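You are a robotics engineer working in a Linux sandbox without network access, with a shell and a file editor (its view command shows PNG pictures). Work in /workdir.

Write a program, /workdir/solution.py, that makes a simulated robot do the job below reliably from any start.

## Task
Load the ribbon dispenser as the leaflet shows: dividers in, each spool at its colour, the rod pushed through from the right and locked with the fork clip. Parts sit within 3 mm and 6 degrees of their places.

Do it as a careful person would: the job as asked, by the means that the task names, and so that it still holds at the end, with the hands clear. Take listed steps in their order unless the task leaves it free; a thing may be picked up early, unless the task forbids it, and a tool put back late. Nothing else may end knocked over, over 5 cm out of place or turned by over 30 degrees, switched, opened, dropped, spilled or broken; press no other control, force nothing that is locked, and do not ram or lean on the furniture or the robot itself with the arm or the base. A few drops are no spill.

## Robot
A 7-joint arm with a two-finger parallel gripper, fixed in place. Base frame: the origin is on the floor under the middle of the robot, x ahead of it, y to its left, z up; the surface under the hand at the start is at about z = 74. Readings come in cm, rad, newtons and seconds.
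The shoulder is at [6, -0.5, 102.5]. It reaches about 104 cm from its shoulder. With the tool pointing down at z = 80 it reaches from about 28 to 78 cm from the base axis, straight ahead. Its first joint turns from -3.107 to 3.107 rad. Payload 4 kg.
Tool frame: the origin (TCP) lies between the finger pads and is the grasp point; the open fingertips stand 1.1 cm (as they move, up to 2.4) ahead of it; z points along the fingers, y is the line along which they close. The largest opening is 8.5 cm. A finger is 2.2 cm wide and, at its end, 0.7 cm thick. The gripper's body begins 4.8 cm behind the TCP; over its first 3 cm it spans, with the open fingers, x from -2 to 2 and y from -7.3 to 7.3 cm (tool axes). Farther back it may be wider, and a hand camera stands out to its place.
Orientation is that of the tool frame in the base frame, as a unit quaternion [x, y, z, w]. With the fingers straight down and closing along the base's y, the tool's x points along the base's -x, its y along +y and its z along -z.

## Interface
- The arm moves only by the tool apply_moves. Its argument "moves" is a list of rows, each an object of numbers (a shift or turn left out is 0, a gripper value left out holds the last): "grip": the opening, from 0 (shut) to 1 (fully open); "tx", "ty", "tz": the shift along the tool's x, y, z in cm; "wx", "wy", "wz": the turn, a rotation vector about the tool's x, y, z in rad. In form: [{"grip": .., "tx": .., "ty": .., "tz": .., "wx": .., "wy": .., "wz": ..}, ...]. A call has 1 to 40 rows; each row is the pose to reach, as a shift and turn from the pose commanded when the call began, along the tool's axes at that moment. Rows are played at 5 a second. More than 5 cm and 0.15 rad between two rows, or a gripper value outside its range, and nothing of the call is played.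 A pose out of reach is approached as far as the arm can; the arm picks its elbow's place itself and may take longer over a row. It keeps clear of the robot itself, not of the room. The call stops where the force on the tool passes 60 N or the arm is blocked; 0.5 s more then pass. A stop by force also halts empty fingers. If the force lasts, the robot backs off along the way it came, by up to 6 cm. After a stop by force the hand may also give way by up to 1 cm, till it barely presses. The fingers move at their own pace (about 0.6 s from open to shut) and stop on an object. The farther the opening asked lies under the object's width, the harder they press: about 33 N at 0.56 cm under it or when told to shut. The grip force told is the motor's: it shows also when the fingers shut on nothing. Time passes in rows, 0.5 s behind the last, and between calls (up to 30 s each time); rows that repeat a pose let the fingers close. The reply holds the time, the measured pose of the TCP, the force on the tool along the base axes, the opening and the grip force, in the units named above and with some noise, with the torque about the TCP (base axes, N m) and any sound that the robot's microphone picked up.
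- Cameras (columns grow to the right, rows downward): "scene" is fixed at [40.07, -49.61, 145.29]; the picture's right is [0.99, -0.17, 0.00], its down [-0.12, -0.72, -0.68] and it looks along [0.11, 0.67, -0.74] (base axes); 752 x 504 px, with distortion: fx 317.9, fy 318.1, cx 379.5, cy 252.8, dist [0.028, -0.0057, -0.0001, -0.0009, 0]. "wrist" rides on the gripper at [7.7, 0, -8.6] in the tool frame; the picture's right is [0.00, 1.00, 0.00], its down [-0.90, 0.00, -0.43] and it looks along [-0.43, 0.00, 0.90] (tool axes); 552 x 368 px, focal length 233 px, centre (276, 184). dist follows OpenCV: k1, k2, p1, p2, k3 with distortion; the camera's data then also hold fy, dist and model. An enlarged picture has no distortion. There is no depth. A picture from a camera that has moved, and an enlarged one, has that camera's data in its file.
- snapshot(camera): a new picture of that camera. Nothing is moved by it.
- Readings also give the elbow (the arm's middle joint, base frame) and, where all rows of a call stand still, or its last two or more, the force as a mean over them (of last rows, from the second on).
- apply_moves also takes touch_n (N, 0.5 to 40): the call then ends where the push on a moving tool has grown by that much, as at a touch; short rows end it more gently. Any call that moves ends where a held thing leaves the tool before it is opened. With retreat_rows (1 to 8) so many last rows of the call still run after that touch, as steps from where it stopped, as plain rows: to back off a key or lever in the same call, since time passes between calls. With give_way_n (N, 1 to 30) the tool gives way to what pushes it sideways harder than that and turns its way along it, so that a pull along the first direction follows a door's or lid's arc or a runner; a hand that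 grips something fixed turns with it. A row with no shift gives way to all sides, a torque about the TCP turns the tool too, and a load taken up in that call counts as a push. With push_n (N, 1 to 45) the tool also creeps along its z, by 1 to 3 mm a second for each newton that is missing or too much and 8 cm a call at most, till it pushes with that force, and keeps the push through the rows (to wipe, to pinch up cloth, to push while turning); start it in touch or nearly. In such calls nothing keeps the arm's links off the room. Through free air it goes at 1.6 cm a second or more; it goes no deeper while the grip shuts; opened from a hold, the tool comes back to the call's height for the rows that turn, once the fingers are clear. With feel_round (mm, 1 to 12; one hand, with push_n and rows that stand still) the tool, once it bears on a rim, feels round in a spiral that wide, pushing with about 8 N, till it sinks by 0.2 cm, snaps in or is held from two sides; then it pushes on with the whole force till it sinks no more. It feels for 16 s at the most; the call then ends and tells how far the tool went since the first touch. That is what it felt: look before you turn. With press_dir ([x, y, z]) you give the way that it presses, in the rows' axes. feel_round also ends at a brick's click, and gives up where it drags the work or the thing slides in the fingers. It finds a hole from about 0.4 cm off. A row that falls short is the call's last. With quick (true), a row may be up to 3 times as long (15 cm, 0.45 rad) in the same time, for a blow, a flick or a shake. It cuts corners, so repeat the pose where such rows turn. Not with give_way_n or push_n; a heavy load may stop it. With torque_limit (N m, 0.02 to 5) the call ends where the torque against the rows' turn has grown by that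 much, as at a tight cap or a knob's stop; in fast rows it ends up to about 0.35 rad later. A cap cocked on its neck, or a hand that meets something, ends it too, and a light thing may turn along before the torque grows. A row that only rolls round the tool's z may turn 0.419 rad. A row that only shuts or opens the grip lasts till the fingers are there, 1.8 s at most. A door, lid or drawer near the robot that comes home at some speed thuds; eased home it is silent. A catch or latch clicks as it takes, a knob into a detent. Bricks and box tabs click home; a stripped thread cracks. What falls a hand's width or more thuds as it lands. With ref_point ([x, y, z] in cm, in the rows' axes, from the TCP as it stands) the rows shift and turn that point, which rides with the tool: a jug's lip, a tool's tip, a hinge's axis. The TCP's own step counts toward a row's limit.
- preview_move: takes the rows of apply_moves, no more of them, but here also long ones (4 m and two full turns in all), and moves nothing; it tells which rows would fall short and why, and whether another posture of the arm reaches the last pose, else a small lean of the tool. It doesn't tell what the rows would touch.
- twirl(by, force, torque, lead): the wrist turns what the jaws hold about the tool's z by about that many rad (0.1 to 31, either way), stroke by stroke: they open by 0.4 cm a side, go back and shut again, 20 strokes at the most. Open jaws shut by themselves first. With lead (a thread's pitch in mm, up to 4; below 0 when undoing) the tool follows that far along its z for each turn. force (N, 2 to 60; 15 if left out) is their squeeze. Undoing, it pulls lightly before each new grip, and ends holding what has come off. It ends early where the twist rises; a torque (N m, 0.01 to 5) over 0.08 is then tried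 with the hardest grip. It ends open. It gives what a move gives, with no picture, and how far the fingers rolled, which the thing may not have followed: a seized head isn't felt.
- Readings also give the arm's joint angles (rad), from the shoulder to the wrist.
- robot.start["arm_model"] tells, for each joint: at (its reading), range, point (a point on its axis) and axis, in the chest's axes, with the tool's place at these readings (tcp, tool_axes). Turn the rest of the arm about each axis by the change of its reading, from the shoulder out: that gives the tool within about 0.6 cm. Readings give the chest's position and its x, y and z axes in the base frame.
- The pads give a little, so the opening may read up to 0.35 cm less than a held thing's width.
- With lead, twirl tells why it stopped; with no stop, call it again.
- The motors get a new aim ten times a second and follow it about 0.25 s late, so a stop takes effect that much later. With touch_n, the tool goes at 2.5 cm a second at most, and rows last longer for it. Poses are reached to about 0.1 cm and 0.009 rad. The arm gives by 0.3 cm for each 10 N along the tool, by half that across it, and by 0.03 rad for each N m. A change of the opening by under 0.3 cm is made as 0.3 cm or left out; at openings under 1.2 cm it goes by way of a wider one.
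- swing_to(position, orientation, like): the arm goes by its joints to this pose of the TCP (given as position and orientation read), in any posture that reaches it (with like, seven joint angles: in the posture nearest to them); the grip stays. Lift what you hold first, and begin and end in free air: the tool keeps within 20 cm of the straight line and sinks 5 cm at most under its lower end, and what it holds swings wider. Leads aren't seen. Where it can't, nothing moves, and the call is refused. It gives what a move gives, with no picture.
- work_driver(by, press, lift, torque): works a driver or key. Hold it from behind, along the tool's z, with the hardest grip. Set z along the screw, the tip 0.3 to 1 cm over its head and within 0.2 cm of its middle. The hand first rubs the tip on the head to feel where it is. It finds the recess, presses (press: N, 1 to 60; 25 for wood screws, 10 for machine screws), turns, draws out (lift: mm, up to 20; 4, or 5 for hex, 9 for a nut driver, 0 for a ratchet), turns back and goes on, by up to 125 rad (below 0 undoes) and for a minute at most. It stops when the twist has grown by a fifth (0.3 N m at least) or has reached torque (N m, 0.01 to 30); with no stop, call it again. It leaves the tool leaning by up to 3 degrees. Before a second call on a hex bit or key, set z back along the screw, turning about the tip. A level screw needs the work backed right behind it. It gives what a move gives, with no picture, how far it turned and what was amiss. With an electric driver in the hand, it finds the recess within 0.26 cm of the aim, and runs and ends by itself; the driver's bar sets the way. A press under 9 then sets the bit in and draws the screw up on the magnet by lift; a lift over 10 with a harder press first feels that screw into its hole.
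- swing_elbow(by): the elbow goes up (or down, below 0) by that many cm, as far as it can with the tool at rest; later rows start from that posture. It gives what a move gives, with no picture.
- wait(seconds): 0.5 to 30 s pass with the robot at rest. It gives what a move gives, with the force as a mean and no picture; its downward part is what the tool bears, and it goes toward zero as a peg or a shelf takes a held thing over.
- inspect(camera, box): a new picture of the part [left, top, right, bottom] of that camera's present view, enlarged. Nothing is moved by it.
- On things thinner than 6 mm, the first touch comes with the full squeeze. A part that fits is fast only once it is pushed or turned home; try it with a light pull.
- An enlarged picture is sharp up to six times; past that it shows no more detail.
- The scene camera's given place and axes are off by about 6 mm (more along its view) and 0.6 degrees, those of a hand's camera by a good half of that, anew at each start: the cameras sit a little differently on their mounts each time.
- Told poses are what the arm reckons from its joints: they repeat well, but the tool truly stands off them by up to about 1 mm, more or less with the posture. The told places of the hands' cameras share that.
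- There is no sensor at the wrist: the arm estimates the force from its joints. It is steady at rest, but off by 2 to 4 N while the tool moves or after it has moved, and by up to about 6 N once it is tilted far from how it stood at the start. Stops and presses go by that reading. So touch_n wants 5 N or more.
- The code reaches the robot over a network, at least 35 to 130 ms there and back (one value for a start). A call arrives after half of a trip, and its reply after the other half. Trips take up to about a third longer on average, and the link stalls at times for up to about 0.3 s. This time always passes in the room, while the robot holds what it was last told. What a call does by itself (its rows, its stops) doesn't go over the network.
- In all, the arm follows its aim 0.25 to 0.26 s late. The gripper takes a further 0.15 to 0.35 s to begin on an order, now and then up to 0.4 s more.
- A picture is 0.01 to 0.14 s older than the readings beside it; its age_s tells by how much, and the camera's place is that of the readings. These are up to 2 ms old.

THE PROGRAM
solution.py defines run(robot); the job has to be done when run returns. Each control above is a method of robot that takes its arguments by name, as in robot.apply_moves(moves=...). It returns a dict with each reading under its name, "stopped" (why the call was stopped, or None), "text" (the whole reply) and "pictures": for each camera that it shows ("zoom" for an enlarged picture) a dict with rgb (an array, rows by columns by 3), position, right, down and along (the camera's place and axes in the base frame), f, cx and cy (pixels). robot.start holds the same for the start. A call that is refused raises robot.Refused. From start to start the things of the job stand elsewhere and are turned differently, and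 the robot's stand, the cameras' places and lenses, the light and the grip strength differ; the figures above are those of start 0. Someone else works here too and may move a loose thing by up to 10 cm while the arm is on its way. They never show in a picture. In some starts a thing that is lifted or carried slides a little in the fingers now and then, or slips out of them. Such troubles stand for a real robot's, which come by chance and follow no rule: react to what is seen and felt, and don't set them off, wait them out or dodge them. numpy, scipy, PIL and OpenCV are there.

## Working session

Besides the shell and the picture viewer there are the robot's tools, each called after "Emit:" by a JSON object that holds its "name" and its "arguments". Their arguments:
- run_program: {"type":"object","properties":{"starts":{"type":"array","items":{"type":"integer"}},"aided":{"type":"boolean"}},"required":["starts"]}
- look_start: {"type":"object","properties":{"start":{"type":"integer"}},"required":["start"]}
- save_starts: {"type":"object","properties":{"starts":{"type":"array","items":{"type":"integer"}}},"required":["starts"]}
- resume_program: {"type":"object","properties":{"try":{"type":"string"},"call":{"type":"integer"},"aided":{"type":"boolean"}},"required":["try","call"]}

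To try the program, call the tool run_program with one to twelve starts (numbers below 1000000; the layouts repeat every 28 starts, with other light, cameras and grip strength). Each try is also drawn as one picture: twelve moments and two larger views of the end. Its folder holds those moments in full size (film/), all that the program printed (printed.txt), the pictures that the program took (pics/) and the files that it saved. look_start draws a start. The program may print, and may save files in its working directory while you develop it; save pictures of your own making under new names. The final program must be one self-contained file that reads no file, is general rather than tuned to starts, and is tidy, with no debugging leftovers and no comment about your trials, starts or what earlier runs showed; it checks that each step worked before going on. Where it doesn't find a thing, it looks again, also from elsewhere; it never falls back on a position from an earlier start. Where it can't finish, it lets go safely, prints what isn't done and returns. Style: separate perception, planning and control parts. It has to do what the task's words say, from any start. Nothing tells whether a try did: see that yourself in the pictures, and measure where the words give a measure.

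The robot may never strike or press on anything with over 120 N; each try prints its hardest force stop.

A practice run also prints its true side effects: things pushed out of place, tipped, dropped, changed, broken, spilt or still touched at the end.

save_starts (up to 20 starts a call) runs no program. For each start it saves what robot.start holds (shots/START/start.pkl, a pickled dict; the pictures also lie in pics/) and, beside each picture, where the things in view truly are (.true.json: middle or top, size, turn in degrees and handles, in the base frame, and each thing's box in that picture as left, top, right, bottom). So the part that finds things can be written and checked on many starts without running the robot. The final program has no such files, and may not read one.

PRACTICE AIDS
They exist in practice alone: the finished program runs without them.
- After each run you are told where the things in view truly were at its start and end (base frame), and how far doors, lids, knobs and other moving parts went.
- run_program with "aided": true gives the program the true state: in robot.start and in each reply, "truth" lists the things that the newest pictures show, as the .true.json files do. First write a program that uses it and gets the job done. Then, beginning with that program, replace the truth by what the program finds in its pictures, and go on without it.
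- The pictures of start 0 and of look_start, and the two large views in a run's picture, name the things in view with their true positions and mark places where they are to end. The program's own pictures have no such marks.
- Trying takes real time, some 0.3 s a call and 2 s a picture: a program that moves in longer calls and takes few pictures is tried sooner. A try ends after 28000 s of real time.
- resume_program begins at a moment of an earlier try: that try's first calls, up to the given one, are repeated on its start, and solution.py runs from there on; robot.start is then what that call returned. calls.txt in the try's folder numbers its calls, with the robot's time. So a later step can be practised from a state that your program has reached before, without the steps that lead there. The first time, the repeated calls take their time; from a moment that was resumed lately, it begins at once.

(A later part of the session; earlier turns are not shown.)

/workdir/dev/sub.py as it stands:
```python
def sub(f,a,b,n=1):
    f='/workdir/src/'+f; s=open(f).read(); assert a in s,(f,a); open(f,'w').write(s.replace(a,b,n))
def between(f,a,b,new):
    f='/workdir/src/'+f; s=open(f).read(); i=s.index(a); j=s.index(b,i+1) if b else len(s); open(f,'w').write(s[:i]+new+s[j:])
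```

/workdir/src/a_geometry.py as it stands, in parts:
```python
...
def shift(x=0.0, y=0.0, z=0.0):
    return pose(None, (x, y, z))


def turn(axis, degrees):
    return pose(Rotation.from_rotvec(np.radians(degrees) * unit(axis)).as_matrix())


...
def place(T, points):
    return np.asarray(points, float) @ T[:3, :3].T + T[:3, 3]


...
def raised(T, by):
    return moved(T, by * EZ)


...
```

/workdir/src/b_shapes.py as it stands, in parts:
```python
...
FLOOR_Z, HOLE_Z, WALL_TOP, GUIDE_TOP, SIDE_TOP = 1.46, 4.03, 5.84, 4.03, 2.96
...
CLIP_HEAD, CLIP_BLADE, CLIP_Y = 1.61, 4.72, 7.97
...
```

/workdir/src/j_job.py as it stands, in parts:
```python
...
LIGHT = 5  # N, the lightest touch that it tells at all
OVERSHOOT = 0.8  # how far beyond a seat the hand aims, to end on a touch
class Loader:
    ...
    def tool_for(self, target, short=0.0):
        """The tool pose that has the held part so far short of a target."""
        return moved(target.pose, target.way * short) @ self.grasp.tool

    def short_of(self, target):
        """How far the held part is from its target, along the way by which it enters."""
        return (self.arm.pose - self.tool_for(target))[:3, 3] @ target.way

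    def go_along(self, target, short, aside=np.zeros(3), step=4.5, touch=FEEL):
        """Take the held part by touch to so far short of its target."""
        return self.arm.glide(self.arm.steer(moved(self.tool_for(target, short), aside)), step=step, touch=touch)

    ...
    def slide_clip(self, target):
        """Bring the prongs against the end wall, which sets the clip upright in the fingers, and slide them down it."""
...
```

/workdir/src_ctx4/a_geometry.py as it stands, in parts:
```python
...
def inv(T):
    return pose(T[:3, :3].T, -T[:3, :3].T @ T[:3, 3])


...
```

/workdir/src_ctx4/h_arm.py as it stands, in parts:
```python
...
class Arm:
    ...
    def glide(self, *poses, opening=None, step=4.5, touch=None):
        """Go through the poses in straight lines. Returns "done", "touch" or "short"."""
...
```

```bash
cd /workdir && sed -n 60,330p src/e_find.py; for s in 66 76 77 78; do grep -A12 "^put .* clip" runs/026_start$s/log.txt | tail -14; grep -E "find_seated clip|press|finish" runs/026_start$s/log.txt; done
```

```text
def cover(view, placed, margin=0.0, tone=None):
    """The pixels of the hand and of the placed shapes, or of what in them may pass for a tone."""
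    def may_pass(solid):
        return int(tone is None or solid.tone in (tone, "print") or (solid.tone, tone) == ("dark", "black"))

    canvas = view.paint(*view.hand)
    canvas = cv2.dilate(canvas, np.ones((3, 3), np.uint8), iterations=int(view.focal / 80))
    things = np.zeros_like(canvas)
    for shape, T in placed:
        things |= view.paint(shape, T, value=may_pass)
    grow = int(margin * view.focal / max(view.eye[2] - TABLE_Z, 5))
    return (canvas | cv2.dilate(things, np.ones((2 * grow + 1, 2 * grow + 1), np.uint8))) > 0


def blobs(view, tone, explained, least_width):
    """Middles and areas (cm2 at table height) of the unexplained patches of a tone."""
    scale = view.focal / max(view.eye[2] - TABLE_Z, 5)
    mask = ((view.tone(tone) > 0.5) & ~explained).astype(np.uint8)
    disc = cv2.getStructuringElement(cv2.MORPH_ELLIPSE, (max(int(least_width * scale), 2),) * 2)
    mask = cv2.morphologyEx(mask, cv2.MORPH_OPEN, disc)
    _, labels = cv2.connectedComponents(cv2.dilate(mask, np.ones((int(scale) | 1,) * 2, np.uint8)))
    found = []
    for label in range(1, labels.max() + 1):
        rows, columns = np.nonzero((labels == label) & (mask > 0))
        found.append((np.array([columns.mean(), rows.mean()]), len(rows) / scale ** 2))
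    return found


def explained(view, placed, tone):
    """The pixels in which a tone is no news: on things that have it, or where a grey thing is merely dim."""
    known = cover(view, placed, 0.2, tone)
    return known | (cover(view, placed, 0.2, "grey") & (view.hsv[2] > 0.24)) if tone == "black" else known


def sightings(views, tone, placed):
    """Points in the room, with areas, where the views show patches of a tone that nothing placed explains."""
    found, known = [], [explained(view, placed, tone) for view in views]
    layers = [cv2.blur(view.tone(tone) * ~hidden, (5, 5)) for view, hidden in zip(views, known)]
    for view, hidden in zip(views, known):
        for pixel, area in blobs(view, tone, hidden, 0.5):
            points = np.array([view.at_height(pixel, TABLE_Z + h) for h in np.arange(0.3, 9, 0.3)])
            votes = 0.3 * np.exp(-(points[:, 2] - TABLE_Z) / 4)
            for other, layer in zip(views, layers):
                if other is not view:
                    votes += other.sample(layer, other.project(points)[None])[0]
            found.append((np.average(points, axis=0, weights=np.maximum(votes - 0.8 * votes.max(), 0)), area))
    return found


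class Matcher:
    """Slides a shape over one view, near a point. Nothing counts where hidden, and no tone where known."""

    def __init__(self, view, tone, near, around, pixels_per_cm, hidden, known):
        self.view = view = view.reduced(pixels_per_cm / view.pixels_per_cm(near))
        self.scale = view.pixels_per_cm(near)
        self.around = int(around * self.scale)
        hidden, known = (cv2.resize(mask.astype(np.uint8), tuple(view.size), interpolation=cv2.INTER_NEAREST) > 0
                         for mask in (hidden, known))
        layers = np.dstack([np.minimum(view.tone(tone) - 0.4, ~known), view.grain])
        layers[hidden] = 0
        self.border = self.around + int(25 * self.scale)
        self.layers = np.pad(layers, [(self.border,) * 2] * 2 + [(0, 0)])

    def best(self, shape, T):
        """The score of the best slide, and the pixel where it puts the shape's middle."""
        ring = max(int(0.7 * self.scale), 2)
        pixels = self.view.project(place(T, shape.corners))
        first, last = np.floor(pixels.min(0)).astype(int) - ring - 1, np.ceil(pixels.max(0)).astype(int) + ring + 2
        (left, top), (right, bottom) = first + self.border - self.around, last + self.border + self.around
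        if min(left, top) < 0 or right > self.layers.shape[1] or bottom > self.layers.shape[0]:
            return -1.0, pixels.mean(0)
        canvas = self.view.paint(shape, T, np.zeros((last - first)[::-1], np.uint8), first,
                                 lambda solid: {"metal": 1, "mixed": 2}.get(solid.tone, 4))
        inside = np.maximum(canvas, 1) - 1
        outside = (cv2.dilate(inside, np.ones((2 * ring + 1,) * 2, np.uint8)) > 0) & (canvas == 0)
        outline = edge_directions(cv2.GaussianBlur((canvas > 0).astype(np.float32), (0, 0), 0.7), 0.2)
        pattern = np.dstack([inside / max(inside.sum(), 1) - 0.7 * outside / max(outside.sum(), 1),
                             outline / np.linalg.norm(outline, axis=2).sum()])
        scores = cv2.matchTemplate(self.layers[top:bottom, left:right], pattern.astype(np.float32), cv2.TM_CCORR)
        _, score, _, corner = cv2.minMaxLoc(scores)
        return score, self.view.project(place(T, shape.middle)) + corner - self.around


def find_fixture(shape, views, placed, on_bench):
    """Where a thing of this shape stands on the table, among the patches that are not yet explained."""
    guesses = []
    for view in views:
        hidden = cover(view, placed, 0.3)
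        for pixel, area in blobs(view, "mixed", hidden, 1.0):
            near = view.at_height(pixel, TABLE_Z + 1)
            if area > 15 and on_bench(near):
                matcher = Matcher(view, "mixed", near, min(3 + area / 25, 16), 3.0, hidden, hidden)
                for yaw in range(0, 180, 5):
                    T = shift(near[0], near[1], TABLE_Z) @ turn(EZ, yaw)
                    middle = place(T, shape.middle)
                    score, pixel = matcher.best(shape, T)
                    guesses.append((score, moved(T, matcher.view.at_height(pixel, middle[2]) - middle)))
    guesses = [T for _, T in sorted(guesses, key=lambda guess: -guess[0]) if on_bench(T[:3, 3])]
    fits = [fit_shape(shape, T, views, ON_TABLE, placed) for T in distinct(shape, guesses, 4, 1.5)]
    return max(fits, key=lambda fit: fit.edges * min(fit.seen, 0.5), default=Fit(None))


def gap_between(shape, T, U):
    """How far the corners of a shape in one pose lie from those in the other."""
    corners = shape.corners[::max(len(shape.corners) // 80, 1)]
    return np.linalg.norm(place(T, corners)[:, None] - place(U, shape.corners), axis=2).min(1).max()


def distinct(shape, poses, count, apart):
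    kept = []
    for T in poses:
        if all(gap_between(shape, T, U) > apart for U in kept):
            kept.append(T)
            if len(kept) == count:
                break
    return kept


def crossing(views, pixels, fallback):
    """The point nearest to the rays through these pixels."""
    A, b = 1e-3 * np.eye(3), 1e-3 * fallback
    for view, pixel in zip(views, pixels):
        ray = unit(view.at_height(pixel, TABLE_Z) - view.eye)
        across = np.eye(3) - np.outer(ray, ray)
        A, b = A + across, b + across @ view.eye
    return np.linalg.solve(A, b)


def novelty(shape, T, tone, views, placed):
    """The share of the tone within a placed shape's outline that belongs to none of the others."""
    shown = [view.tone(tone) * view.paint(shape, T) for view in views]
    new = [layer * ~cover(view, placed, 0.1, tone) for view, layer in zip(views, shown)]
    return np.sum(new) / (np.sum(shown) + 1)


def find_loose(shape, tone, attitudes, views, near, placed):
    """The pose of a part that lies in any of the attitudes with its patch of tone near a point."""
    twins = [(other, U) for other, U in placed if other is shape]
    matchers = [Matcher(view, tone, near, 2.5, 5.0, cover(view, twins), explained(view, placed, tone)) for view in views]
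    patch = np.mean([solid.middle for solid in shape.solids if solid.tone != "metal"], axis=0)
    guesses = []
    for R in attitudes:
        T = moved(R, near - place(R, patch))
        scores, pixels = zip(*(matcher.best(shape, T) for matcher in matchers))
        middle = place(T, shape.middle)
        middle_seen = crossing([matcher.view for matcher in matchers], pixels, middle)
        miss = max(np.linalg.norm(m.view.project(middle_seen) - p) / m.scale for m, p in zip(matchers, pixels))
        T = moved(T, middle_seen - middle)
        sunk = max(TABLE_Z - 0.5 - place(T, shape.corners)[:, 2].min(), 0)
        guesses.append((np.mean(scores) - 0.3 * miss - 0.1 * sunk, T))
    guesses = [T for _, T in sorted(guesses, key=lambda guess: -guess[0])]
    slack = FREE * np.r_[1, 1, 1, [min(4 / shape.radius, 1)] * 3]
    fits = [fit_shape(shape, T, views, slack, placed) for T in distinct(shape, guesses, 6, 0.9)]
    best = max(fits, key=lambda fit: fit.quality * min(fit.seen, 0.6) + min(clearance(shape, fit.pose, placed) + 0.3, 0)
               + min(novelty(shape, fit.pose, tone, views, placed) - 0.5, 0))
    best = best_free(shape, [best, fit_shape(shape, best.pose, views, slack, placed)], placed)
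    return best if best.edges and novelty(shape, best.pose, tone, views, placed) > 0.3 else Fit(None)


def best_free(shape, fits, placed):
    """The best of the fits that are not a second sight of something known."""
    return max((fit for fit in fits if not overlaps(shape, fit.pose, placed)),
               key=lambda fit: fit.quality, default=Fit(None))


def find_seated(part, seats, views, placed):
    """The pose of a part that sits in one of the seats."""
    def likeness(T):
        points = place(T, part.shape.skin[part.shape.skin_tone == part.tone])
        return np.prod([view.sample(view.tone(part.tone), view.project(points)[None]).mean() for view in views])

    likely = [T for T in sorted(seats, key=likeness, reverse=True)[:4] if likeness(T) > 0.05]
    return best_free(part.shape, [fit_shape(part.shape, T, views, slack_of(part, 0.6, 6), placed) for T in likely], placed)


def tip_shown(view, T):
    """How well a view shows the groove near the rod's tip, and the sides that lead up to it."""
    trace = Trace(view, ROD, T, (), 2000)
    along, crosswise = place(inv(T), trace.points)[:, 1], np.abs(trace.normal[:, 1]) > 0.4
    groove, sides = crosswise & (along > ROD_LENGTH - 2.7), ~crosswise & (along > ROD_LENGTH - 6.5)
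    if groove.sum() < 5 or not sides.any():
        return 0.0
    where, strength = trace.steps(4, 3)
    hits = np.max(strength * np.exp(-0.5 * (where / 1.3) ** 2), axis=1)
    return hits[groove].mean() * np.sqrt(hits[sides].mean() + 0.1)


def fit_held_rod(T, views, pivot):
    """The rod's even sides do not tell how it has swung between the pads, so its tip is sought."""
    for swings in (np.arange(-12, 12, 0.25), np.arange(-2, 2, 0.125)):
        poses = [pivot @ turn(EY, swing) @ turn(EZ, aside) @ inv(pivot) @ T
                 for swing in swings for aside in (-0.3, 0, 0.3)]
        T = max(poses, key=lambda U: sum(tip_shown(view, U) for view in views))
        fit = fit_shape(ROD, T, views, leeway(0.2, 0.05, 0.2, 0.4, 0.6, 0.6), frame=pivot)
        T = fit.pose
    return fit if max(tip_shown(view, T) for view in views) > 0.2 else Fit(T)


def dot_votes(views, dispenser, rows):
    """For each bay and colour, how well the bay's dots in these rows show that colour."""
    votes = np.zeros((len(BAY_Y), len(COLOURS)))
    for view, (x, z) in product(views, rows):
        points = place(dispenser, [(x, y, z) for y in BAY_Y])
        seen = view.unhidden(points, [(DISPENSER, dispenser)])
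        for k, colour in enumerate(COLOURS):
            votes[:, k] += seen * view.sample(view.tone(colour), view.project(points)[None])[0]
    return votes


def dots_shown(views, dispenser):
    """How well the views show dots on what this pose makes the dispenser's front."""
    return dot_votes(views, dispenser, FRONT_DOTS).sum()


def bay_colours(views, dispenser):
    """The colour of each bay, or None if its dots do not tell."""
    votes = dot_votes(views, dispenser, FRONT_DOTS + FLOOR_DOTS)
    bays, colours = linear_sum_assignment(-votes)
    return [COLOURS[k] for k in colours] if np.sum(votes[bays, colours] > 1) >= len(bays) - 1 else None


def find_backdrop(view):
    """The leaflet at the back, as a slab that leans away from the long line where the table's wood ends."""
    _, labels = cv2.connectedComponents((view.tone("wood") > 0.5).astype(np.uint8))
    table = labels == 1 + np.bincount(labels.ravel(), minlength=2)[1:].argmax()
    feet = np.array([view.at_height(np.array([column, row]), TABLE_Z)
                     for column, row in enumerate(table.argmax(0)) if row > 0]).reshape(-1, 3)
    for x in np.arange(60, 95, 0.5):
        line = feet[np.abs(feet[:, 0] - x) < 1]
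        if len(set(np.round(line[:, 1]))) > 30:
            foot = np.median(line[:, 0])
            ends = feet[np.abs(feet[:, 0] - foot) < 1.5, 1]
            side = np.array([(-0.5, 0), (20, 0), (20, 32), (15, 32)]) + (foot, TABLE_Z)
            return Shape([prism(side, 1, ends.min() - 1, ends.max() + 1, "print")], step=2.0)
    return None


def bare_table(views, on_bench):
    """The points of the table, a cm apart, that one of the views shows as plain wood."""
    points = np.array([p for p in product(range(25, 90), range(-60, 61), [TABLE_Z]) if on_bench(p)])
    return points[np.any([view.unhidden(points, [])
                          & (view.sample(view.tone("wood"), view.project(points)[None])[0] > 0.5)
                          for view in views], axis=0)]


def facing(normal, spin):
    """A pose whose y is the normal, spun about it."""
    y = unit(normal)
    x = unit(np.cross(y, EZ)) if abs(y[2]) < 0.999 else EX
    return pose(np.c_[x, y, np.cross(x, y)]) @ turn(EY, spin)


def directions(elevation, count, sweep=360):
    e, a = np.radians(elevation), np.radians(np.arange(count) * sweep / count)
    return list(np.c_[np.cos(e) * np.cos(a), np.cos(e) * np.sin(a), np.full(count, np.sin(e))])


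def attitudes(kind):
    """The ways a part may lie: first those on a level top, then those leaning on something."""
    if kind == "rod":
        return [[facing(d, 0) for e in slopes for d in directions(e, 90)]
                for slopes in ((-3,), (-26, -18, -10, -3, 5, 13, 21, 29))]
    edgeways = directions(0, 12, 180)
    leaning = directions(70, 8) + directions(50, 12) + directions(25, 14)
    if kind == "spool":
        return [[facing(d, 0) for d in [EZ] + edgeways + leaning]]
    return [[facing(EZ, spin) for spin in range(0, 360, 10)],
            [facing(d, spin) for d in [EZ] + edgeways + leaning for spin in range(0, 360, 20)]]
   fit#217 measure clip [95, 96, 97] d [0.00 0.01 -0.03 | 0.0 0.0 0.0] e0.60 t0.99 s1.00
   fit#218 measure clip [97] d [0.03 0.01 -0.05 | -0.0 0.0 -0.0] e0.60 t0.97 s1.00
   fit#220 measure_held clip [98] d [-0.04 -0.05 0.05 | -1.0 0.5 -0.8] e0.70 t0.96 s1.00
put @281 t456 clip
   fit#221 measure_held clip [99, 100] d [-0.44 -0.03 0.81 | 0.2 2.5 -0.1] e0.78 t1.00 s1.00
   fit#222 measure_fixture dispenser [99, 100] d [0.01 -0.01 -0.04 | 0.0 -0.0 -0.0] e0.70 t0.71 s0.12
   glide @288 touch off [ 0.03  0.34 -0.01] F [1.3, 2.1, -1.6] 
   glide @289 touch off [-0.03 -0.06  0.63] F [0.4, -0.1, -1.5] 
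let_go @289 t473 lean 34 left [-0.04 0.42 -0.09 | 0.9 -0.0 0.2]
   fit#223 measure_fixture dispenser [101] d [-0.01 0.01 0.05 | 0.0 -0.0 0.2] e0.76 t0.72 s0.15
   fit#224 measure clip [101] d [0.03 0.07 -0.15 | 0.4 -0.3 0.4] e0.66 t0.94 s0.73
   fit#225 measure clip [101] d [0.03 0.03 -0.09 | -0.0 0.0 -0.0] e0.72 t0.96 s0.73
finish @293 t477 
cpu 51 calls 295 pics 102
finish @293 t477 
   fit#220 measure_held clip [98] d [-0.23 -0.02 0.18 | -0.0 3.0 -0.3] e0.70 t1.00 s1.00
put @285 t465 clip
   fit#221 measure_held clip [99, 100] d [-0.01 0.02 -0.05 | 0.5 0.2 0.2] e0.77 t0.99 s0.64
   fit#222 measure_fixture dispenser [99, 100] d [0.02 -0.09 0.05 | -0.0 0.0 0.2] e0.72 t0.33 s0.37
   glide @292 touch off [0.17 0.8  0.01] F [-0.7, 3.1, -2.9] 
   glide @293 touch off [ 0.16 -0.04  2.62] F [-0.9, 1.5, -2.2] 
let_go @293 t480 lean 57 left [0.03 0.63 1.95 | 0.0 -0.3 -0.4]
   fit#223 measure_fixture dispenser [101] d [-0.01 0.06 0.03 | -0.0 0.0 -0.1] e0.59 t0.32 s0.42
   fit#224 measure clip [101] d [0.01 0.00 -0.22 | -0.1 0.2 -0.0] e0.28 t0.66 s0.89
   fit#225 measure clip [101] d [-0.00 0.00 0.00 | 0.0 0.0 -0.0] e0.28 t0.66 s0.89
SETBACK @297 the clip is not where it should be
take_stock @298 t486 
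   find_fixture dispenser #229 [64.31 -9.14 73.99 | 0.0 0.0 0.2] e0.69 t0.45 s1.00
   find_fixture rack #233 [75.82 -9.62 74.01 | 0.0 0.0 177.8] e0.69 t0.95 s0.61
   find_seated clip #245 [64.34 -1.08 80.13 | -0.8 -0.5 0.4] e0.73 t0.96 s0.60
finish @318 t518 
put @298 t476 clip
   fit#286 measure_held clip [109, 110] d [-0.10 0.01 0.19 | 0.0 -0.4 0.0] e0.75 t0.96 s1.00
   fit#287 measure_fixture dispenser [109, 110] d [-0.02 -0.03 -0.06 | 0.0 0.0 0.3] e0.80 t0.71 s0.10
   glide @305 touch off [ 0.16 -0.6   0.04] F [0.2, -1.0, 2.0] 
   glide @306 touch off [0.05 0.05 2.13] F [1.0, 1.5, 1.2] 
let_go @306 t494 lean 36 left [-0.05 0.48 1.37 | 0.3 -0.0 -0.3]
   fit#288 measure_fixture dispenser [111] d [-0.04 0.09 -0.02 | 0.0 0.0 0.0] e0.69 t0.87 s0.17
   fit#289 measure clip [111] d [-0.01 -0.00 -0.01 | -0.1 0.7 -0.2] e0.33 t0.68 s0.73
   fit#290 measure clip [111] d [-0.00 0.00 -0.01 | -0.0 0.0 -0.0] e0.33 t0.68 s0.73
SETBACK @310 the clip is not where it should be
take_stock @311 t499 
   find_fixture dispenser #294 [61.47 -6.10 74.00 | 0.0 0.0 12.0] e0.65 t0.39 s1.00
   find_fixture rack #298 [73.62 -2.03 73.99 | 0.0 0.0 0.1] e0.65 t0.97 s0.55
   find_seated clip #310 [63.15 -13.95 80.13 | -1.2 1.4 -169.0] e0.75 t0.94 s0.60
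finish @331 t529 
put @282 t447 clip
   fit#224 measure_held clip [99, 100] d [-0.12 0.00 0.02 | 0.0 1.8 0.2] e0.80 t0.99 s1.00
   fit#225 measure_fixture dispenser [99, 100] d [-0.11 -0.02 0.02 | -0.0 -0.0 -0.2] e0.75 t0.57 s0.08
   glide @289 touch off [0.09 0.51 0.03] F [0.0, 3.0, 0.5] 
   glide @290 touch off [ 0.05 -0.15  0.9 ] F [-0.8, 1.1, 1.8] 
let_go @290 t463 lean 41 left [-0.06 -0.51 0.16 | -0.3 -0.0 -0.1]
   fit#226 measure_fixture dispenser [101] d [-0.01 -0.08 0.05 | 0.0 0.0 -0.4] e0.71 t0.75 s0.08
   fit#227 measure clip [101] d [0.06 0.02 0.02 | -1.7 0.8 0.8] e0.41 t0.90 s0.43
   fit#228 measure clip [101] d [-0.02 0.22 -0.11 | 0.0 -0.0 0.0] e0.50 t0.93 s0.44
finish @294 t466 
cpu 49 calls 296 pics 102
finish @294 t466 
```

```bash
cd /workdir && cat mk.py dev/shim.py dev/sub.py; sed -n 1,90p src/a_geometry.py
```

```text
"""mk.py [final] | [extra files...] [resume=try:stateindex]"""
import sys,glob,pickle,numpy as np
s=''.join(open(f).read() for f in sorted(glob.glob('/workdir/src/*.py')))
a=sys.argv[1:]
if a!=['final']:
    s+=open('/workdir/dev/shim.py').read()
    for x in a:
        if x.startswith('resume='):
            t,c=x[7:].split(':'); S=[k for k in pickle.load(open(f'/workdir/runs/{t}/dev.pkl','rb'))['states'] if k['call']==int(c)][-1]
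            def plain(v): return v.tolist() if isinstance(v,(np.ndarray,np.generic)) else [plain(u) for u in v] if isinstance(v,list) else {k:plain(u) for k,u in v.items()} if isinstance(v,dict) else v
            S['bare']=S['bare'].tobytes(); s+='\n_RESUME=%r\n'%pickle.dumps(plain(S),3).hex()
        else: s+='\n'+open(x).read()
open('/workdir/solution.py','w').write(s)
compile(s,'solution.py','exec')


# ---------------- dev shim (not part of the solution) ----------------
import pickle as _pk, time as _tm, traceback as _tb
_LOG=open('log.txt','w'); _VIEWS=[]; _STATE=[]; _L=[None]; _N=[0]
def _log(*a): print(*a,file=_LOG,flush=True)
def _s6(T):
    if T is None: return 'None'
    d=difference(T); return '[%.2f %.2f %.2f | %.1f %.1f %.1f]'%(*d[:3],*np.degrees(d[3:]))
def _name(shape):
    for k,v in list(globals().items())+list(SPOOLS.items()):
        if v is shape and k[0]!='_': return k.lower()
    return '?'
_ov=Camera._view
def _view(self,p):
    v=_ov(self,p); v.k=len(_VIEWS); _VIEWS.append(dict(tool=v.tool,width=v.width,mount=self.mount,gains=self.gains,call=_N[0])); return v
Camera._view=_view
_of=fit_shape; _FITS=[]
def fit_shape(shape,T,views,slack,hiders=(),frame=None):
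    f=_of(shape,T,views,slack,hiders,frame); import sys; who=sys._getframe(1).f_code.co_name
    if who=='<listcomp>': who=sys._getframe(2).f_code.co_name
    ks=[getattr(v,'k',-1) for v in views]
    _FITS.append(dict(who=who,shape=_name(shape),T=T,views=ks,slack=slack,hiders=[(_name(s),U) for s,U in hiders],frame=frame,pose=f.pose,q=(f.edges,f.tones,f.seen)))
    if who not in('find_fixture','find_loose','find_seated','grounded'):
        F=T@shift(*shape.middle) if frame is None else frame
        _log('   fit#%d'%(len(_FITS)-1),who,_name(shape),ks,'d',_s6(inv(F)@f.pose@inv(T)@F),'e%.2f t%.2f s%.2f'%(f.edges,f.tones,f.seen))
    return f
def _wrapfit(n):
    o=globals()[n]
    def w(*a,**k):
        f=o(*a,**k)
        if f.pose is not None: _log('  ',n,getattr(a[0],'name',None) or _name(a[0]),'#%d'%(len(_FITS)-1),_s6(f.pose),'e%.2f t%.2f s%.2f'%(f.edges,f.tones,f.seen))
        return f
    globals()[n]=w
for _n in('find_fixture','find_loose','find_seated'): _wrapfit(_n)
def _snap(tag):
    L=_L[0]; sc=L.scene
    _STATE.append(dict(tag=tag,call=_N[0],poses=[t.pose for t in sc.fixtures+[sc.leaflet]+sc.parts],leaf=None if sc.leaflet.shape is None else sc.leaflet.shape.corners,
        colours=sc.bay_colours,in_hand=None if sc.in_hand is None else sc.parts.index(sc.in_hand),bare=sc.bare_spots.astype(np.int8),mount=L.camera.mount,gains=L.camera.gains,aim=L.arm.aim,
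        grasp=None if L.grasp is None else dict(L.grasp.__dict__)))
def _wrap(cls,n,show=lambda *a:'',snap=False):
    o=getattr(cls,n)
    def w(self,*a,**k):
        if snap: _snap(n)
        _log('%s @%d t%.0f'%(n,_N[0],_L[0].arm.reading['time']),show(*a))
        try: return o(self,*a,**k)
        except Setback as e:
            if not hasattr(e,'told'): e.told=1; _log('SETBACK @%d'%_N[0],e)
            raise
    setattr(cls,n,w)
_wrap(Lookout,'take_stock'); _wrap(Lookout,'review'); _wrap(Loader,'draw_rod_out'); _wrap(Loader,'finish',snap=True); _wrap(Loader,'press_clip',snap=True)
_wrap(Loader,'pick',lambda p:p.name,True)
_opp=plan_part
def plan_part(sc,p):
    import sys; t=_tm.process_time(); pl=_opp(sc,p)
    if sys._getframe(1).f_code.co_name=='pick':
        _snap('plan')
        if pl: _log('   plan w%.1f o%.1f c%.1f tool %s lean %.0f cost %.1f cpu %.1f'%(pl.grasp.width,pl.grasp.opening,pl.grasp.cost,_s6(pl.pick@inv(HAND_DOWN))[:18],angle_between(pl.pick[:3,2],-EZ),pl.cost,_tm.process_time()-t))
    return pl
_onp=next_part
def next_part(sc):
    try: return _onp(sc)
    except Setback as e: _snap('next'); _log('SETBACK @%d'%_N[0],e); raise
_wrap(Loader,'put',lambda p:p.name,True); _wrap(Loader,'let_go',lambda p,t:'lean %.0f left %s'%(angle_between(_L[0].arm.pose[:3,2],-EZ),_s6(inv(t.pose)@_L[0].arm.pose@inv(_L[0].grasp.tool))))
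_og=Arm.glide
def _glide(self,*p,**k):
    r=_og(self,*p,**k)
    if r!='done': _log('   glide @%d'%_N[0],r,'off',np.round((self.pose-p[-1])[:3,3],2),'F',self.reading['force'],'' if r=='touch' else self.reading['text'][-260:].replace('\n',' '))
    return r
Arm.glide=_glide
class _R:
    def __init__(s,r): s._r=r; s.start=r.start; s.Refused=r.Refused
    def __getattr__(s,n):
        f=getattr(s._r,n)
        def w(**k):
            _N[0]+=1; o=f(**k)
            for l in o['text'].split('\n'):
                if any(x in l for x in('sound','heard','click','thud')): _log('   SOUND @%d'%_N[0],l[:100])
            if n=='swing_to': _log('   swing @%d'%_N[0])
            return o
        return w
_oi=Loader.__init__
def _init(self,robot):
    _oi(self,robot); _L[0]=self
    if globals().get('_RESUME'): _restore(self,_pk.loads(bytes.fromhex(_RESUME)),robot)
Loader.__init__=_init
def _restore(L,S,robot):
    sc=L.scene; A=lambda v:None if v is None else np.array(v)
    for t,p in zip(sc.fixtures+[sc.leaflet]+sc.parts,S['poses']): t.pose=A(p)
    if S['leaf'] is not None: sc.leaflet.shape=Shape([Solid(S['leaf'][:4],S['leaf'][4:],'print')],step=2.0)
    sc.bay_colours=S['colours']; sc.bare_spots=np.frombuffer(S['bare'],np.int8).reshape(-1,3).astype(float); L.camera.mount=A(S['mount']); L.camera.gains=A(S['gains']); L.arm.aim=A(S['aim'])
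    _N[0]=S['call']; L.camera.snapshot()
    if S['in_hand'] is not None:
        sc.in_hand=sc.parts[S['in_hand']]; g=dict(S['grasp']); g['tool']=A(g['tool']); L.hold(inv(g['tool']),Grasp(**g))
    L.in_doubt=False
    while L.to_review and sc.are_home(L.to_review[0]): L.to_review.pop(0)
_orun=run
def run(robot):
    import builtins,collections
    said=collections.Counter(); globals()['print']=lambda *a,**k: builtins.print(*a,**k) if k else said.update([' '.join(map(str,a)).replace('Looking again: the ','')])
    try: _orun(_R(robot))
    except Exception: builtins.print(_tb.format_exc()[-700:]); _log(_tb.format_exc())
    finally:
        builtins.print(' | '.join(k+('x%d'%n if n>1 else '') for k,n in said.items()))
        _log('cpu %.0f calls %d pics %d'%(_tm.process_time(),_N[0],len(_VIEWS)))
        _pk.dump(dict(views=_VIEWS,fits=_FITS,states=_STATE),open('dev.pkl','wb'))

MOST_STEPS=50
def sub(f,a,b,n=1):
    f='/workdir/src/'+f; s=open(f).read(); assert a in s,(f,a); open(f,'w').write(s.replace(a,b,n))
def between(f,a,b,new):
    f='/workdir/src/'+f; s=open(f).read(); i=s.index(a); j=s.index(b,i+1) if b else len(s); open(f,'w').write(s[:i]+new+s[j:])
# --------------------------------------------------------------------------
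# Geometry: poses are 4 x 4 matrices, lengths are in cm
# --------------------------------------------------------------------------

EX, EY, EZ = np.eye(3)


def unit(v):
    v = np.asarray(v, float)
    return v / np.maximum(np.linalg.norm(v, axis=-1, keepdims=True), 1e-12)


def pose(R=None, t=(0, 0, 0)):
    T = np.eye(4)
    if R is not None:
        T[:3, :3] = R
    T[:3, 3] = t
    return T


def shift(x=0.0, y=0.0, z=0.0):
    return pose(None, (x, y, z))


def turn(axis, degrees):
    return pose(Rotation.from_rotvec(np.radians(degrees) * unit(axis)).as_matrix())


def nudge(v):
    """The pose of a shift (first three numbers) and a rotation vector."""
    return pose(Rotation.from_rotvec(v[3:]).as_matrix(), v[:3])


def difference(T):
    """The inverse of nudge."""
    return np.r_[T[:3, 3], Rotation.from_matrix(T[:3, :3]).as_rotvec()]


def place(T, points):
    return np.asarray(points, float) @ T[:3, :3].T + T[:3, 3]


def moved(T, by):
    """The pose shifted along the base axes."""
    return pose(T[:3, :3], T[:3, 3] + by)


def raised(T, by):
    return moved(T, by * EZ)


def angle_between(a, b):
    return float(np.degrees(np.arccos(np.clip(unit(a) @ unit(b), -1, 1))))


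def heading(v):
    return float(np.degrees(np.arctan2(v[1], v[0])))


class Solid:
    """A convex solid spanned by two rings of corners, painted in one tone."""

    def __init__(self, lower, upper, tone, rounded=False):
        lower, upper = np.asarray(lower, float), np.asarray(upper, float)
        self.tone = tone
        self.corners = np.vstack([lower, upper])
        self.middle = self.corners.mean(0)
        self.radius = np.linalg.norm(self.corners - self.middle, axis=1).max()
        n = len(lower)
        nxt, prv = np.roll(np.arange(n), -1), np.roll(np.arange(n), 1)
        cap = unit(np.cross(lower[1] - lower[0], lower[2] - lower[1]))
        sides = unit(np.cross(lower[nxt] - lower, upper - lower))
        normals = np.vstack([sides, cap, cap])
        anchors = np.vstack([lower, lower[0], upper[0]])
        normals *= np.sign(np.sum(normals * (anchors - self.middle), 1))[:, None]
        self.normals, self.offsets = normals, np.sum(normals * anchors, 1)
        self.edges = []
        for i in range(n):
            self.edges += [(lower[i], lower[nxt[i]], normals[i], normals[n], True),
                           (upper[i], upper[nxt[i]], normals[i], normals[n + 1], True),
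                           (lower[i], upper[i], normals[i], normals[prv[i]], not rounded)]
        self.faces = [np.array([lower[i], lower[nxt[i]], upper[nxt[i]], upper[i]])
                      for i in range(n)] + [lower, upper]

    def depth(self, points):
        """How far the points lie outside (below 0: inside)."""
        return (points @ self.normals.T - self.offsets).max(1)

    def blocks(self, points, eye):
        """Which of the points does the solid hide from the eye?"""
```

```bash
cd /workdir && python3 - <<'E'
exec(open('dev/sub.py').read())
between('j_job.py','    def slide_clip','    def lift_out','''    def slide_clip(self, target):
        """Bring the prongs against the end wall, stand the clip upright on them, and slide it down the wall."""
        arm, dispenser, depth = self.arm, target.fixture.pose, GUIDE_TOP - FLOOR_Z
        across, outward = dispenser[:3, 0], dispenser[:3, 1]
        self.go_along(target, target.standoff, 1.7 * outward)
        self.go_along(target, depth + 0.7, 1.7 * outward)
        self.go_along(target, depth + 0.7, 0.1 * outward, step=0.15, touch=LIGHT)
        lean = (arm.pose - self.tool_for(target))[:3, 3] @ outward / (CLIP_BLADE + CLIP_HEAD / 2)
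        tips = shift(*place(dispenser, (0, CLIP_Y, GUIDE_TOP + 0.7)))
        upright = tips @ turn(across, np.degrees(lean)) @ inv(tips) @ arm.aim
        arm.glide(raised(upright, -1.0), raised(upright, -depth - 0.7 - OVERSHOOT), step=0.3, touch=12)
        return self.short_of(target) < depth - 0.5

''')
E
grep -h "^put .* clip" runs/026_start{73,76,77,78}/log.txt; python3 mk.py resume=026_start73:304
```

```text
put @267 t433 clip
put @304 t485 clip
put @266 t432 clip
put @285 t465 clip
put @298 t476 clip
put @282 t447 clip
```

Emit:
{"name": "resume_program", "arguments": {"try": "026_start73", "call": 304}}

```text
start 73: the program ran to its end; ended at 508 s after 15 calls; force stops 0; side effects: none; picture: runs/027_start73/film.png
truly, at the start (base frame, cm): white ribbon dispenser middle [60.0, 13.2, 76.9], turned -94.0 degrees; red ribbon spool middle [47.9, 20.2, 77.1], turned -159.0 degrees; yellow ribbon spool middle [42.0, 35.3, 77.1], turned -159.0 degrees; green ribbon spool middle [49.8, 15.2, 77.1], turned -159.0 degrees; blue ribbon spool middle [44.0, 30.3, 77.1], turned -159.0 degrees; pink ribbon spool middle [45.9, 25.2, 77.1], turned -159.0 degrees; black divider middle [72.8, 16.0, 77.3], turned -94.0 degrees; black divider middle [72.4, 11.5, 77.3], turned -94.0 degrees; black divider middle [72.1, 7.0, 77.3], turned -94.0 degrees; black divider middle [71.8, 2.5, 77.3], turned -94.0 degrees; orange fork clip middle [62.7, 34.5, 74.5], turned -121.0 degrees; spindle rod middle [47.0, -2.9, 76.5], turned 7.0 degrees; rod rest middle [46.9, -1.8, 75.4], turned -83.0 degrees; white shelf bar middle [49.8, -33.8, 74.8], turned -90.0 degrees; white shelf bar middle [57.3, -33.8, 74.8], turned -90.0 degrees; white shelf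 bar middle [64.8, -33.8, 74.8], turned -90.0 degrees
truly, at the end (base frame, cm): white ribbon dispenser middle [60.0, 13.2, 76.9], turned -94.0 degrees; red ribbon spool middle [60.5, 18.8, 78.0], turned -4.0 degrees; yellow ribbon spool middle [60.3, 15.9, 78.0], turned 176.0 degrees; green ribbon spool middle [60.0, 12.9, 78.0], turned 176.0 degrees; blue ribbon spool middle [59.8, 10.2, 78.0], turned 176.0 degrees; pink ribbon spool middle [59.6, 7.5, 78.0], turned -4.0 degrees; black divider middle [59.9, 11.5, 78.2], turned -94.0 degrees; black divider middle [60.2, 14.4, 78.2], turned -94.0 degrees; black divider middle [60.3, 17.3, 78.2], turned -94.0 degrees; black divider middle [59.7, 8.8, 78.2], turned -94.0 degrees; orange fork clip middle [60.6, 20.9, 78.7], turned 87.0 degrees; spindle rod middle [60.0, 12.8, 78.0], turned -4.0 degrees; spool rest middle [45.9, 25.2, 74.6], turned -69.0 degrees; divider rest middle [72.4, 11.5, 74.9], turned -94.0 degrees; rod rest middle [46.9, -1.8, 75.4], turned -83.0 degrees; leaflet middle [88.8, 10.6, 87.3], turned -91.0 degrees
The dispenser is loaded and locked.
```

```bash
cd /workdir && cat runs/027_start73/log.txt; python3 mk.py resume=026_start76:285
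```

```text
put @305 t485 clip
   fit#0 measure_held clip [1, 2] d [0.09 0.01 -0.10 | 0.3 -1.8 0.1] e0.82 t0.98 s1.00
   fit#1 measure_fixture dispenser [1, 2] d [0.01 0.07 -0.06 | 0.0 0.0 0.0] e0.77 t0.62 s0.05
   glide @312 touch off [0.03 0.71 0.05] F [-0.7, -0.6, -1.6] 
   glide @313 touch off [0.05 0.02 0.9 ] F [-1.5, -3.1, -0.3] 
let_go @313 t501 lean 52 left [0.01 -0.12 0.11 | -7.9 -0.3 0.4]
   fit#2 measure_fixture dispenser [3] d [0.01 -0.03 0.05 | 0.0 0.0 0.2] e0.83 t0.67 s0.06
   fit#3 measure clip [3] d [-0.01 0.03 -0.00 | 0.5 -0.6 0.1] e0.52 t0.93 s0.38
   fit#4 measure clip [3] d [0.03 0.11 -0.03 | 0.0 0.0 0.0] e0.56 t0.95 s0.38
finish @317 t505 
cpu 2 calls 319 pics 4
```

Emit:
{"name": "resume_program", "arguments": {"try": "026_start76", "call": 285}}

```text
start 76: the program ran to its end; ended at 490 s after 15 calls; force stops 0; side effects: none; picture: runs/028_start76/film.png
truly, at the start (base frame, cm): white ribbon dispenser middle [64.4, -8.9, 76.9], turned -89.0 degrees; red ribbon spool middle [51.8, -7.2, 77.1], turned -164.0 degrees; yellow ribbon spool middle [47.4, 8.4, 77.1], turned -164.0 degrees; green ribbon spool middle [53.2, -12.4, 77.1], turned -164.0 degrees; blue ribbon spool middle [48.9, 3.2, 77.1], turned -164.0 degrees; pink ribbon spool middle [50.3, -2.0, 77.1], turned -164.0 degrees; black divider middle [76.0, -5.0, 77.3], turned -92.0 degrees; black divider middle [75.8, -9.5, 77.3], turned -92.0 degrees; black divider middle [75.6, -14.0, 77.3], turned -92.0 degrees; black divider middle [75.5, -18.5, 77.3], turned -92.0 degrees; orange fork clip middle [72.8, 4.3, 74.7], turned -104.0 degrees; spindle rod middle [63.9, -31.8, 76.5], turned -35.0 degrees; spool rest middle [50.3, -2.0, 74.6], turned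 -74.0 degrees
truly, at the end (base frame, cm): white ribbon dispenser middle [64.3, -8.8, 76.9], turned -90.0 degrees; red ribbon spool middle [64.2, -3.2, 78.0], turned -180.0 degrees; yellow ribbon spool middle [64.3, -6.0, 78.0], turned -180.0 degrees; green ribbon spool middle [64.3, -8.9, 78.0], turned 0.0 degrees; blue ribbon spool middle [64.3, -11.7, 78.0], turned 0.0 degrees; pink ribbon spool middle [64.3, -14.6, 78.0], turned -180.0 degrees; black divider middle [64.3, -4.7, 78.2], turned -90.0 degrees; black divider middle [64.3, -13.3, 78.2], turned -90.0 degrees; black divider middle [64.4, -7.6, 78.2], turned -90.0 degrees; black divider middle [64.4, -10.4, 78.2], turned -90.0 degrees; orange fork clip middle [64.3, -1.1, 78.7], turned -90.0 degrees; spindle rod middle [64.3, -9.3, 78.0], turned 0.0 degrees; divider rest middle [75.8, -9.5, 74.9], turned -92.0 degrees; spool rest middle [50.3, -2.0, 74.6], turned -74.0 degrees; leaflet middle [93.2, -12.0, 87.3], turned -90.0 degrees; rod rest middle [64.5, -30.9, 75.4], turned -125.0 degrees
The dispenser is loaded and locked.
```

```bash
cd /workdir && cat runs/028_start76/log.txt; grep -B14 -A8 "does not sit" runs/026_start64/log.txt
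```

```text
put @286 t465 clip
   fit#0 measure_held clip [1, 2] d [-0.01 -0.01 -0.05 | -0.6 0.2 -0.2] e0.75 t0.99 s0.64
   fit#1 measure_fixture dispenser [1, 2] d [0.03 -0.11 0.07 | -0.0 0.0 0.2] e0.73 t0.33 s0.37
   glide @293 touch off [ 0.14  0.79 -0.03] F [-1.5, 3.1, -3.1] 
   glide @294 touch off [0.1  0.03 0.82] F [-1.9, 1.8, -2.2] 
let_go @294 t482 lean 47 left [0.00 0.14 0.16 | 10.0 -0.2 -0.1]
   fit#2 measure_fixture dispenser [3] d [0.01 0.05 -0.00 | 0.0 -0.0 0.1] e0.52 t0.54 s0.55
   fit#3 measure clip [3] d [0.02 -0.02 -0.53 | -0.6 0.1 -0.5] e0.54 t0.97 s0.76
   fit#4 measure clip [3] d [-0.01 -0.04 -0.01 | 0.0 -0.0 0.0] e0.55 t0.98 s0.76
finish @298 t487 
cpu 2 calls 300 pics 4
   find_seated blue spool #62 [50.51 15.89 77.07 | -0.1 -0.2 147.9] e0.73 t0.69 s1.00
   find_seated pink spool #65 [47.62 11.32 77.15 | 0.2 0.6 148.1] e0.65 t0.62 s1.00
   fit#66 look_over spool_rest [9, 10] d [0.00 0.01 -0.02 | 0.0 0.0 0.0] e0.65 t0.94 s0.42
   fit#67 look_over rod_rest [11, 12] d [-0.61 0.15 -0.01 | 0.0 0.0 0.0] e0.58 t0.82 s1.00
   find_seated rod #70 [45.20 -19.39 76.46 | -0.2 0.1 -29.7] e0.62 t0.87 s0.97
   fit#71 look_over rod_rest [11, 12] d [0.00 -0.00 -0.04 | 0.0 0.0 0.0] e0.62 t0.99 s0.69
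   find_loose clip #78 [62.83 17.57 74.44 | 83.1 5.8 2.3] e0.62 t0.94 s1.00
pick @31 t58 divider
   fit#80 measure divider [15, 16] d [-0.01 0.01 -0.09 | 0.3 -0.1 0.0] e0.68 t0.98 s0.86
   fit#81 measure divider [16] d [0.00 0.01 0.02 | 0.0 0.0 -0.0] e0.71 t0.99 s0.84
   plan w0.4 o1.7 c0.2 tool [78.71 -0.38 79.90 lean 8 cost 0.4 cpu 0.0
   fit#82 measure divider [15, 16, 17] d [0.00 0.00 0.00 | 0.0 -0.0 0.0] e0.62 t0.98 s0.88
   fit#83 measure divider [17] d [0.02 0.01 0.05 | -0.0 0.0 0.0] e0.52 t0.98 s1.00
   fit#84 measure_held divider [18] d [0.01 -0.10 0.00 | -0.0 0.0 -0.0] e0.34 t1.00 s0.81
SETBACK @41 the divider does not sit in the fingers as it should
take_stock @41 t72 
   find_fixture dispenser #88 [66.43 2.01 73.99 | 0.0 0.0 -7.3] e0.63 t0.82 s1.00
   find_fixture rack #92 [78.43 4.09 73.99 | -0.0 -0.0 -176.6] e0.61 t0.94 s0.52
   find_fixture spool_rest #96 [47.53 11.27 74.01 | 0.0 0.0 147.7] e0.55 t0.46 s0.57
   find_fixture rod_rest #100 [49.67 -11.53 73.99 | 0.0 0.0 150.3] e0.56 t0.95 s1.00
   fit#101 look_over dispenser [21, 22] d [0.11 0.00 -0.01 | 0.0 0.0 0.1] e0.73 t0.87 s1.00
   fit#102 look_over dispenser [21, 22] d [0.00 0.00 -0.01 | 0.0 0.0 0.0] e0.73 t0.87 s1.00
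   fit#103 look_over rack [23, 24] d [0.17 0.04 -0.06 | 0.0 0.0 0.3] e0.59 t0.95 s1.00
```

```bash
cd /workdir && cat runs/02[456]_start*/log.txt | grep "measure_held divider" | sed -E 's/.* e([0-9.]+) t([0-9.]+) s.*/\1 \2/' | sort -n | awk '{printf "%s/%s ", $1,$2} NR==40{exit}'; echo; cat runs/02[456]_start*/log.txt | grep -c "measure_held divider"; grep -h SETBACK runs/02[456]_start*/log.txt | sed -E 's/SETBACK @[0-9]+ //' | sort | uniq -c
```

```text
0.34/1.00 0.45/0.80 0.48/0.78 0.48/0.99 0.49/0.97 0.49/0.97 0.49/0.98 0.50/0.83 0.50/0.98 0.50/1.00 0.52/0.87 0.52/0.96 0.52/0.99 0.52/1.00 0.53/0.90 0.53/0.97 0.53/0.98 0.53/0.99 0.54/0.93 0.54/0.95 0.54/0.97 0.54/0.98 0.54/1.00 0.55/0.87 0.55/0.93 0.55/0.95 0.55/0.98 0.56/0.90 0.56/0.99 0.56/1.00 0.56/1.00 0.57/0.89 0.57/0.94 0.57/0.94 0.57/0.99 0.57/0.99 0.57/1.00 0.57/1.00 0.58/0.90 0.58/0.90 
224
      4 the clip is not where it should be
      1 the dispenser is not where it was
      1 the divider does not sit in the fingers as it should
      1 the divider is not in its seat
      1 the divider is not where it should be
      4 the part slipped out of the fingers
```

```bash
cd /workdir && python3 - <<'E'
exec(open('dev/sub.py').read())
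sub('j_job.py',"return (self.arm.pose - self.tool_for(target))[:3, 3] @ target.way","return (self.arm.pose @ inv(self.grasp.tool) - target.pose)[:3, 3] @ target.way")
E
grep -n "short_of" src/j_job.py; python3 mk.py
```

```text
117:    def short_of(self, target):
155:            before, left = left, self.short_of(target)
180:        self.go_along(target, min(self.short_of(target), ROD_LENGTH + 0.5))
181:        self.go_along(target, min(self.short_of(target), ROD_LENGTH - 2), step=0.2)
182:        return (self.short_of(target) < ROD_LENGTH - 1.3
196:        return self.short_of(target) < depth - 0.5
205:            self.go_along(target, self.short_of(target) - 0.2, aside, touch=None)
208:        self.go_along(target, self.short_of(target), touch=None)
210:        return self.short_of(target) > ROD_LENGTH and self.lookout.sees(target.fixture, [view], END_ON)
217:            part.pose = moved(scene.homes(part)[0], target.way * max(self.short_of(target), 0))
```

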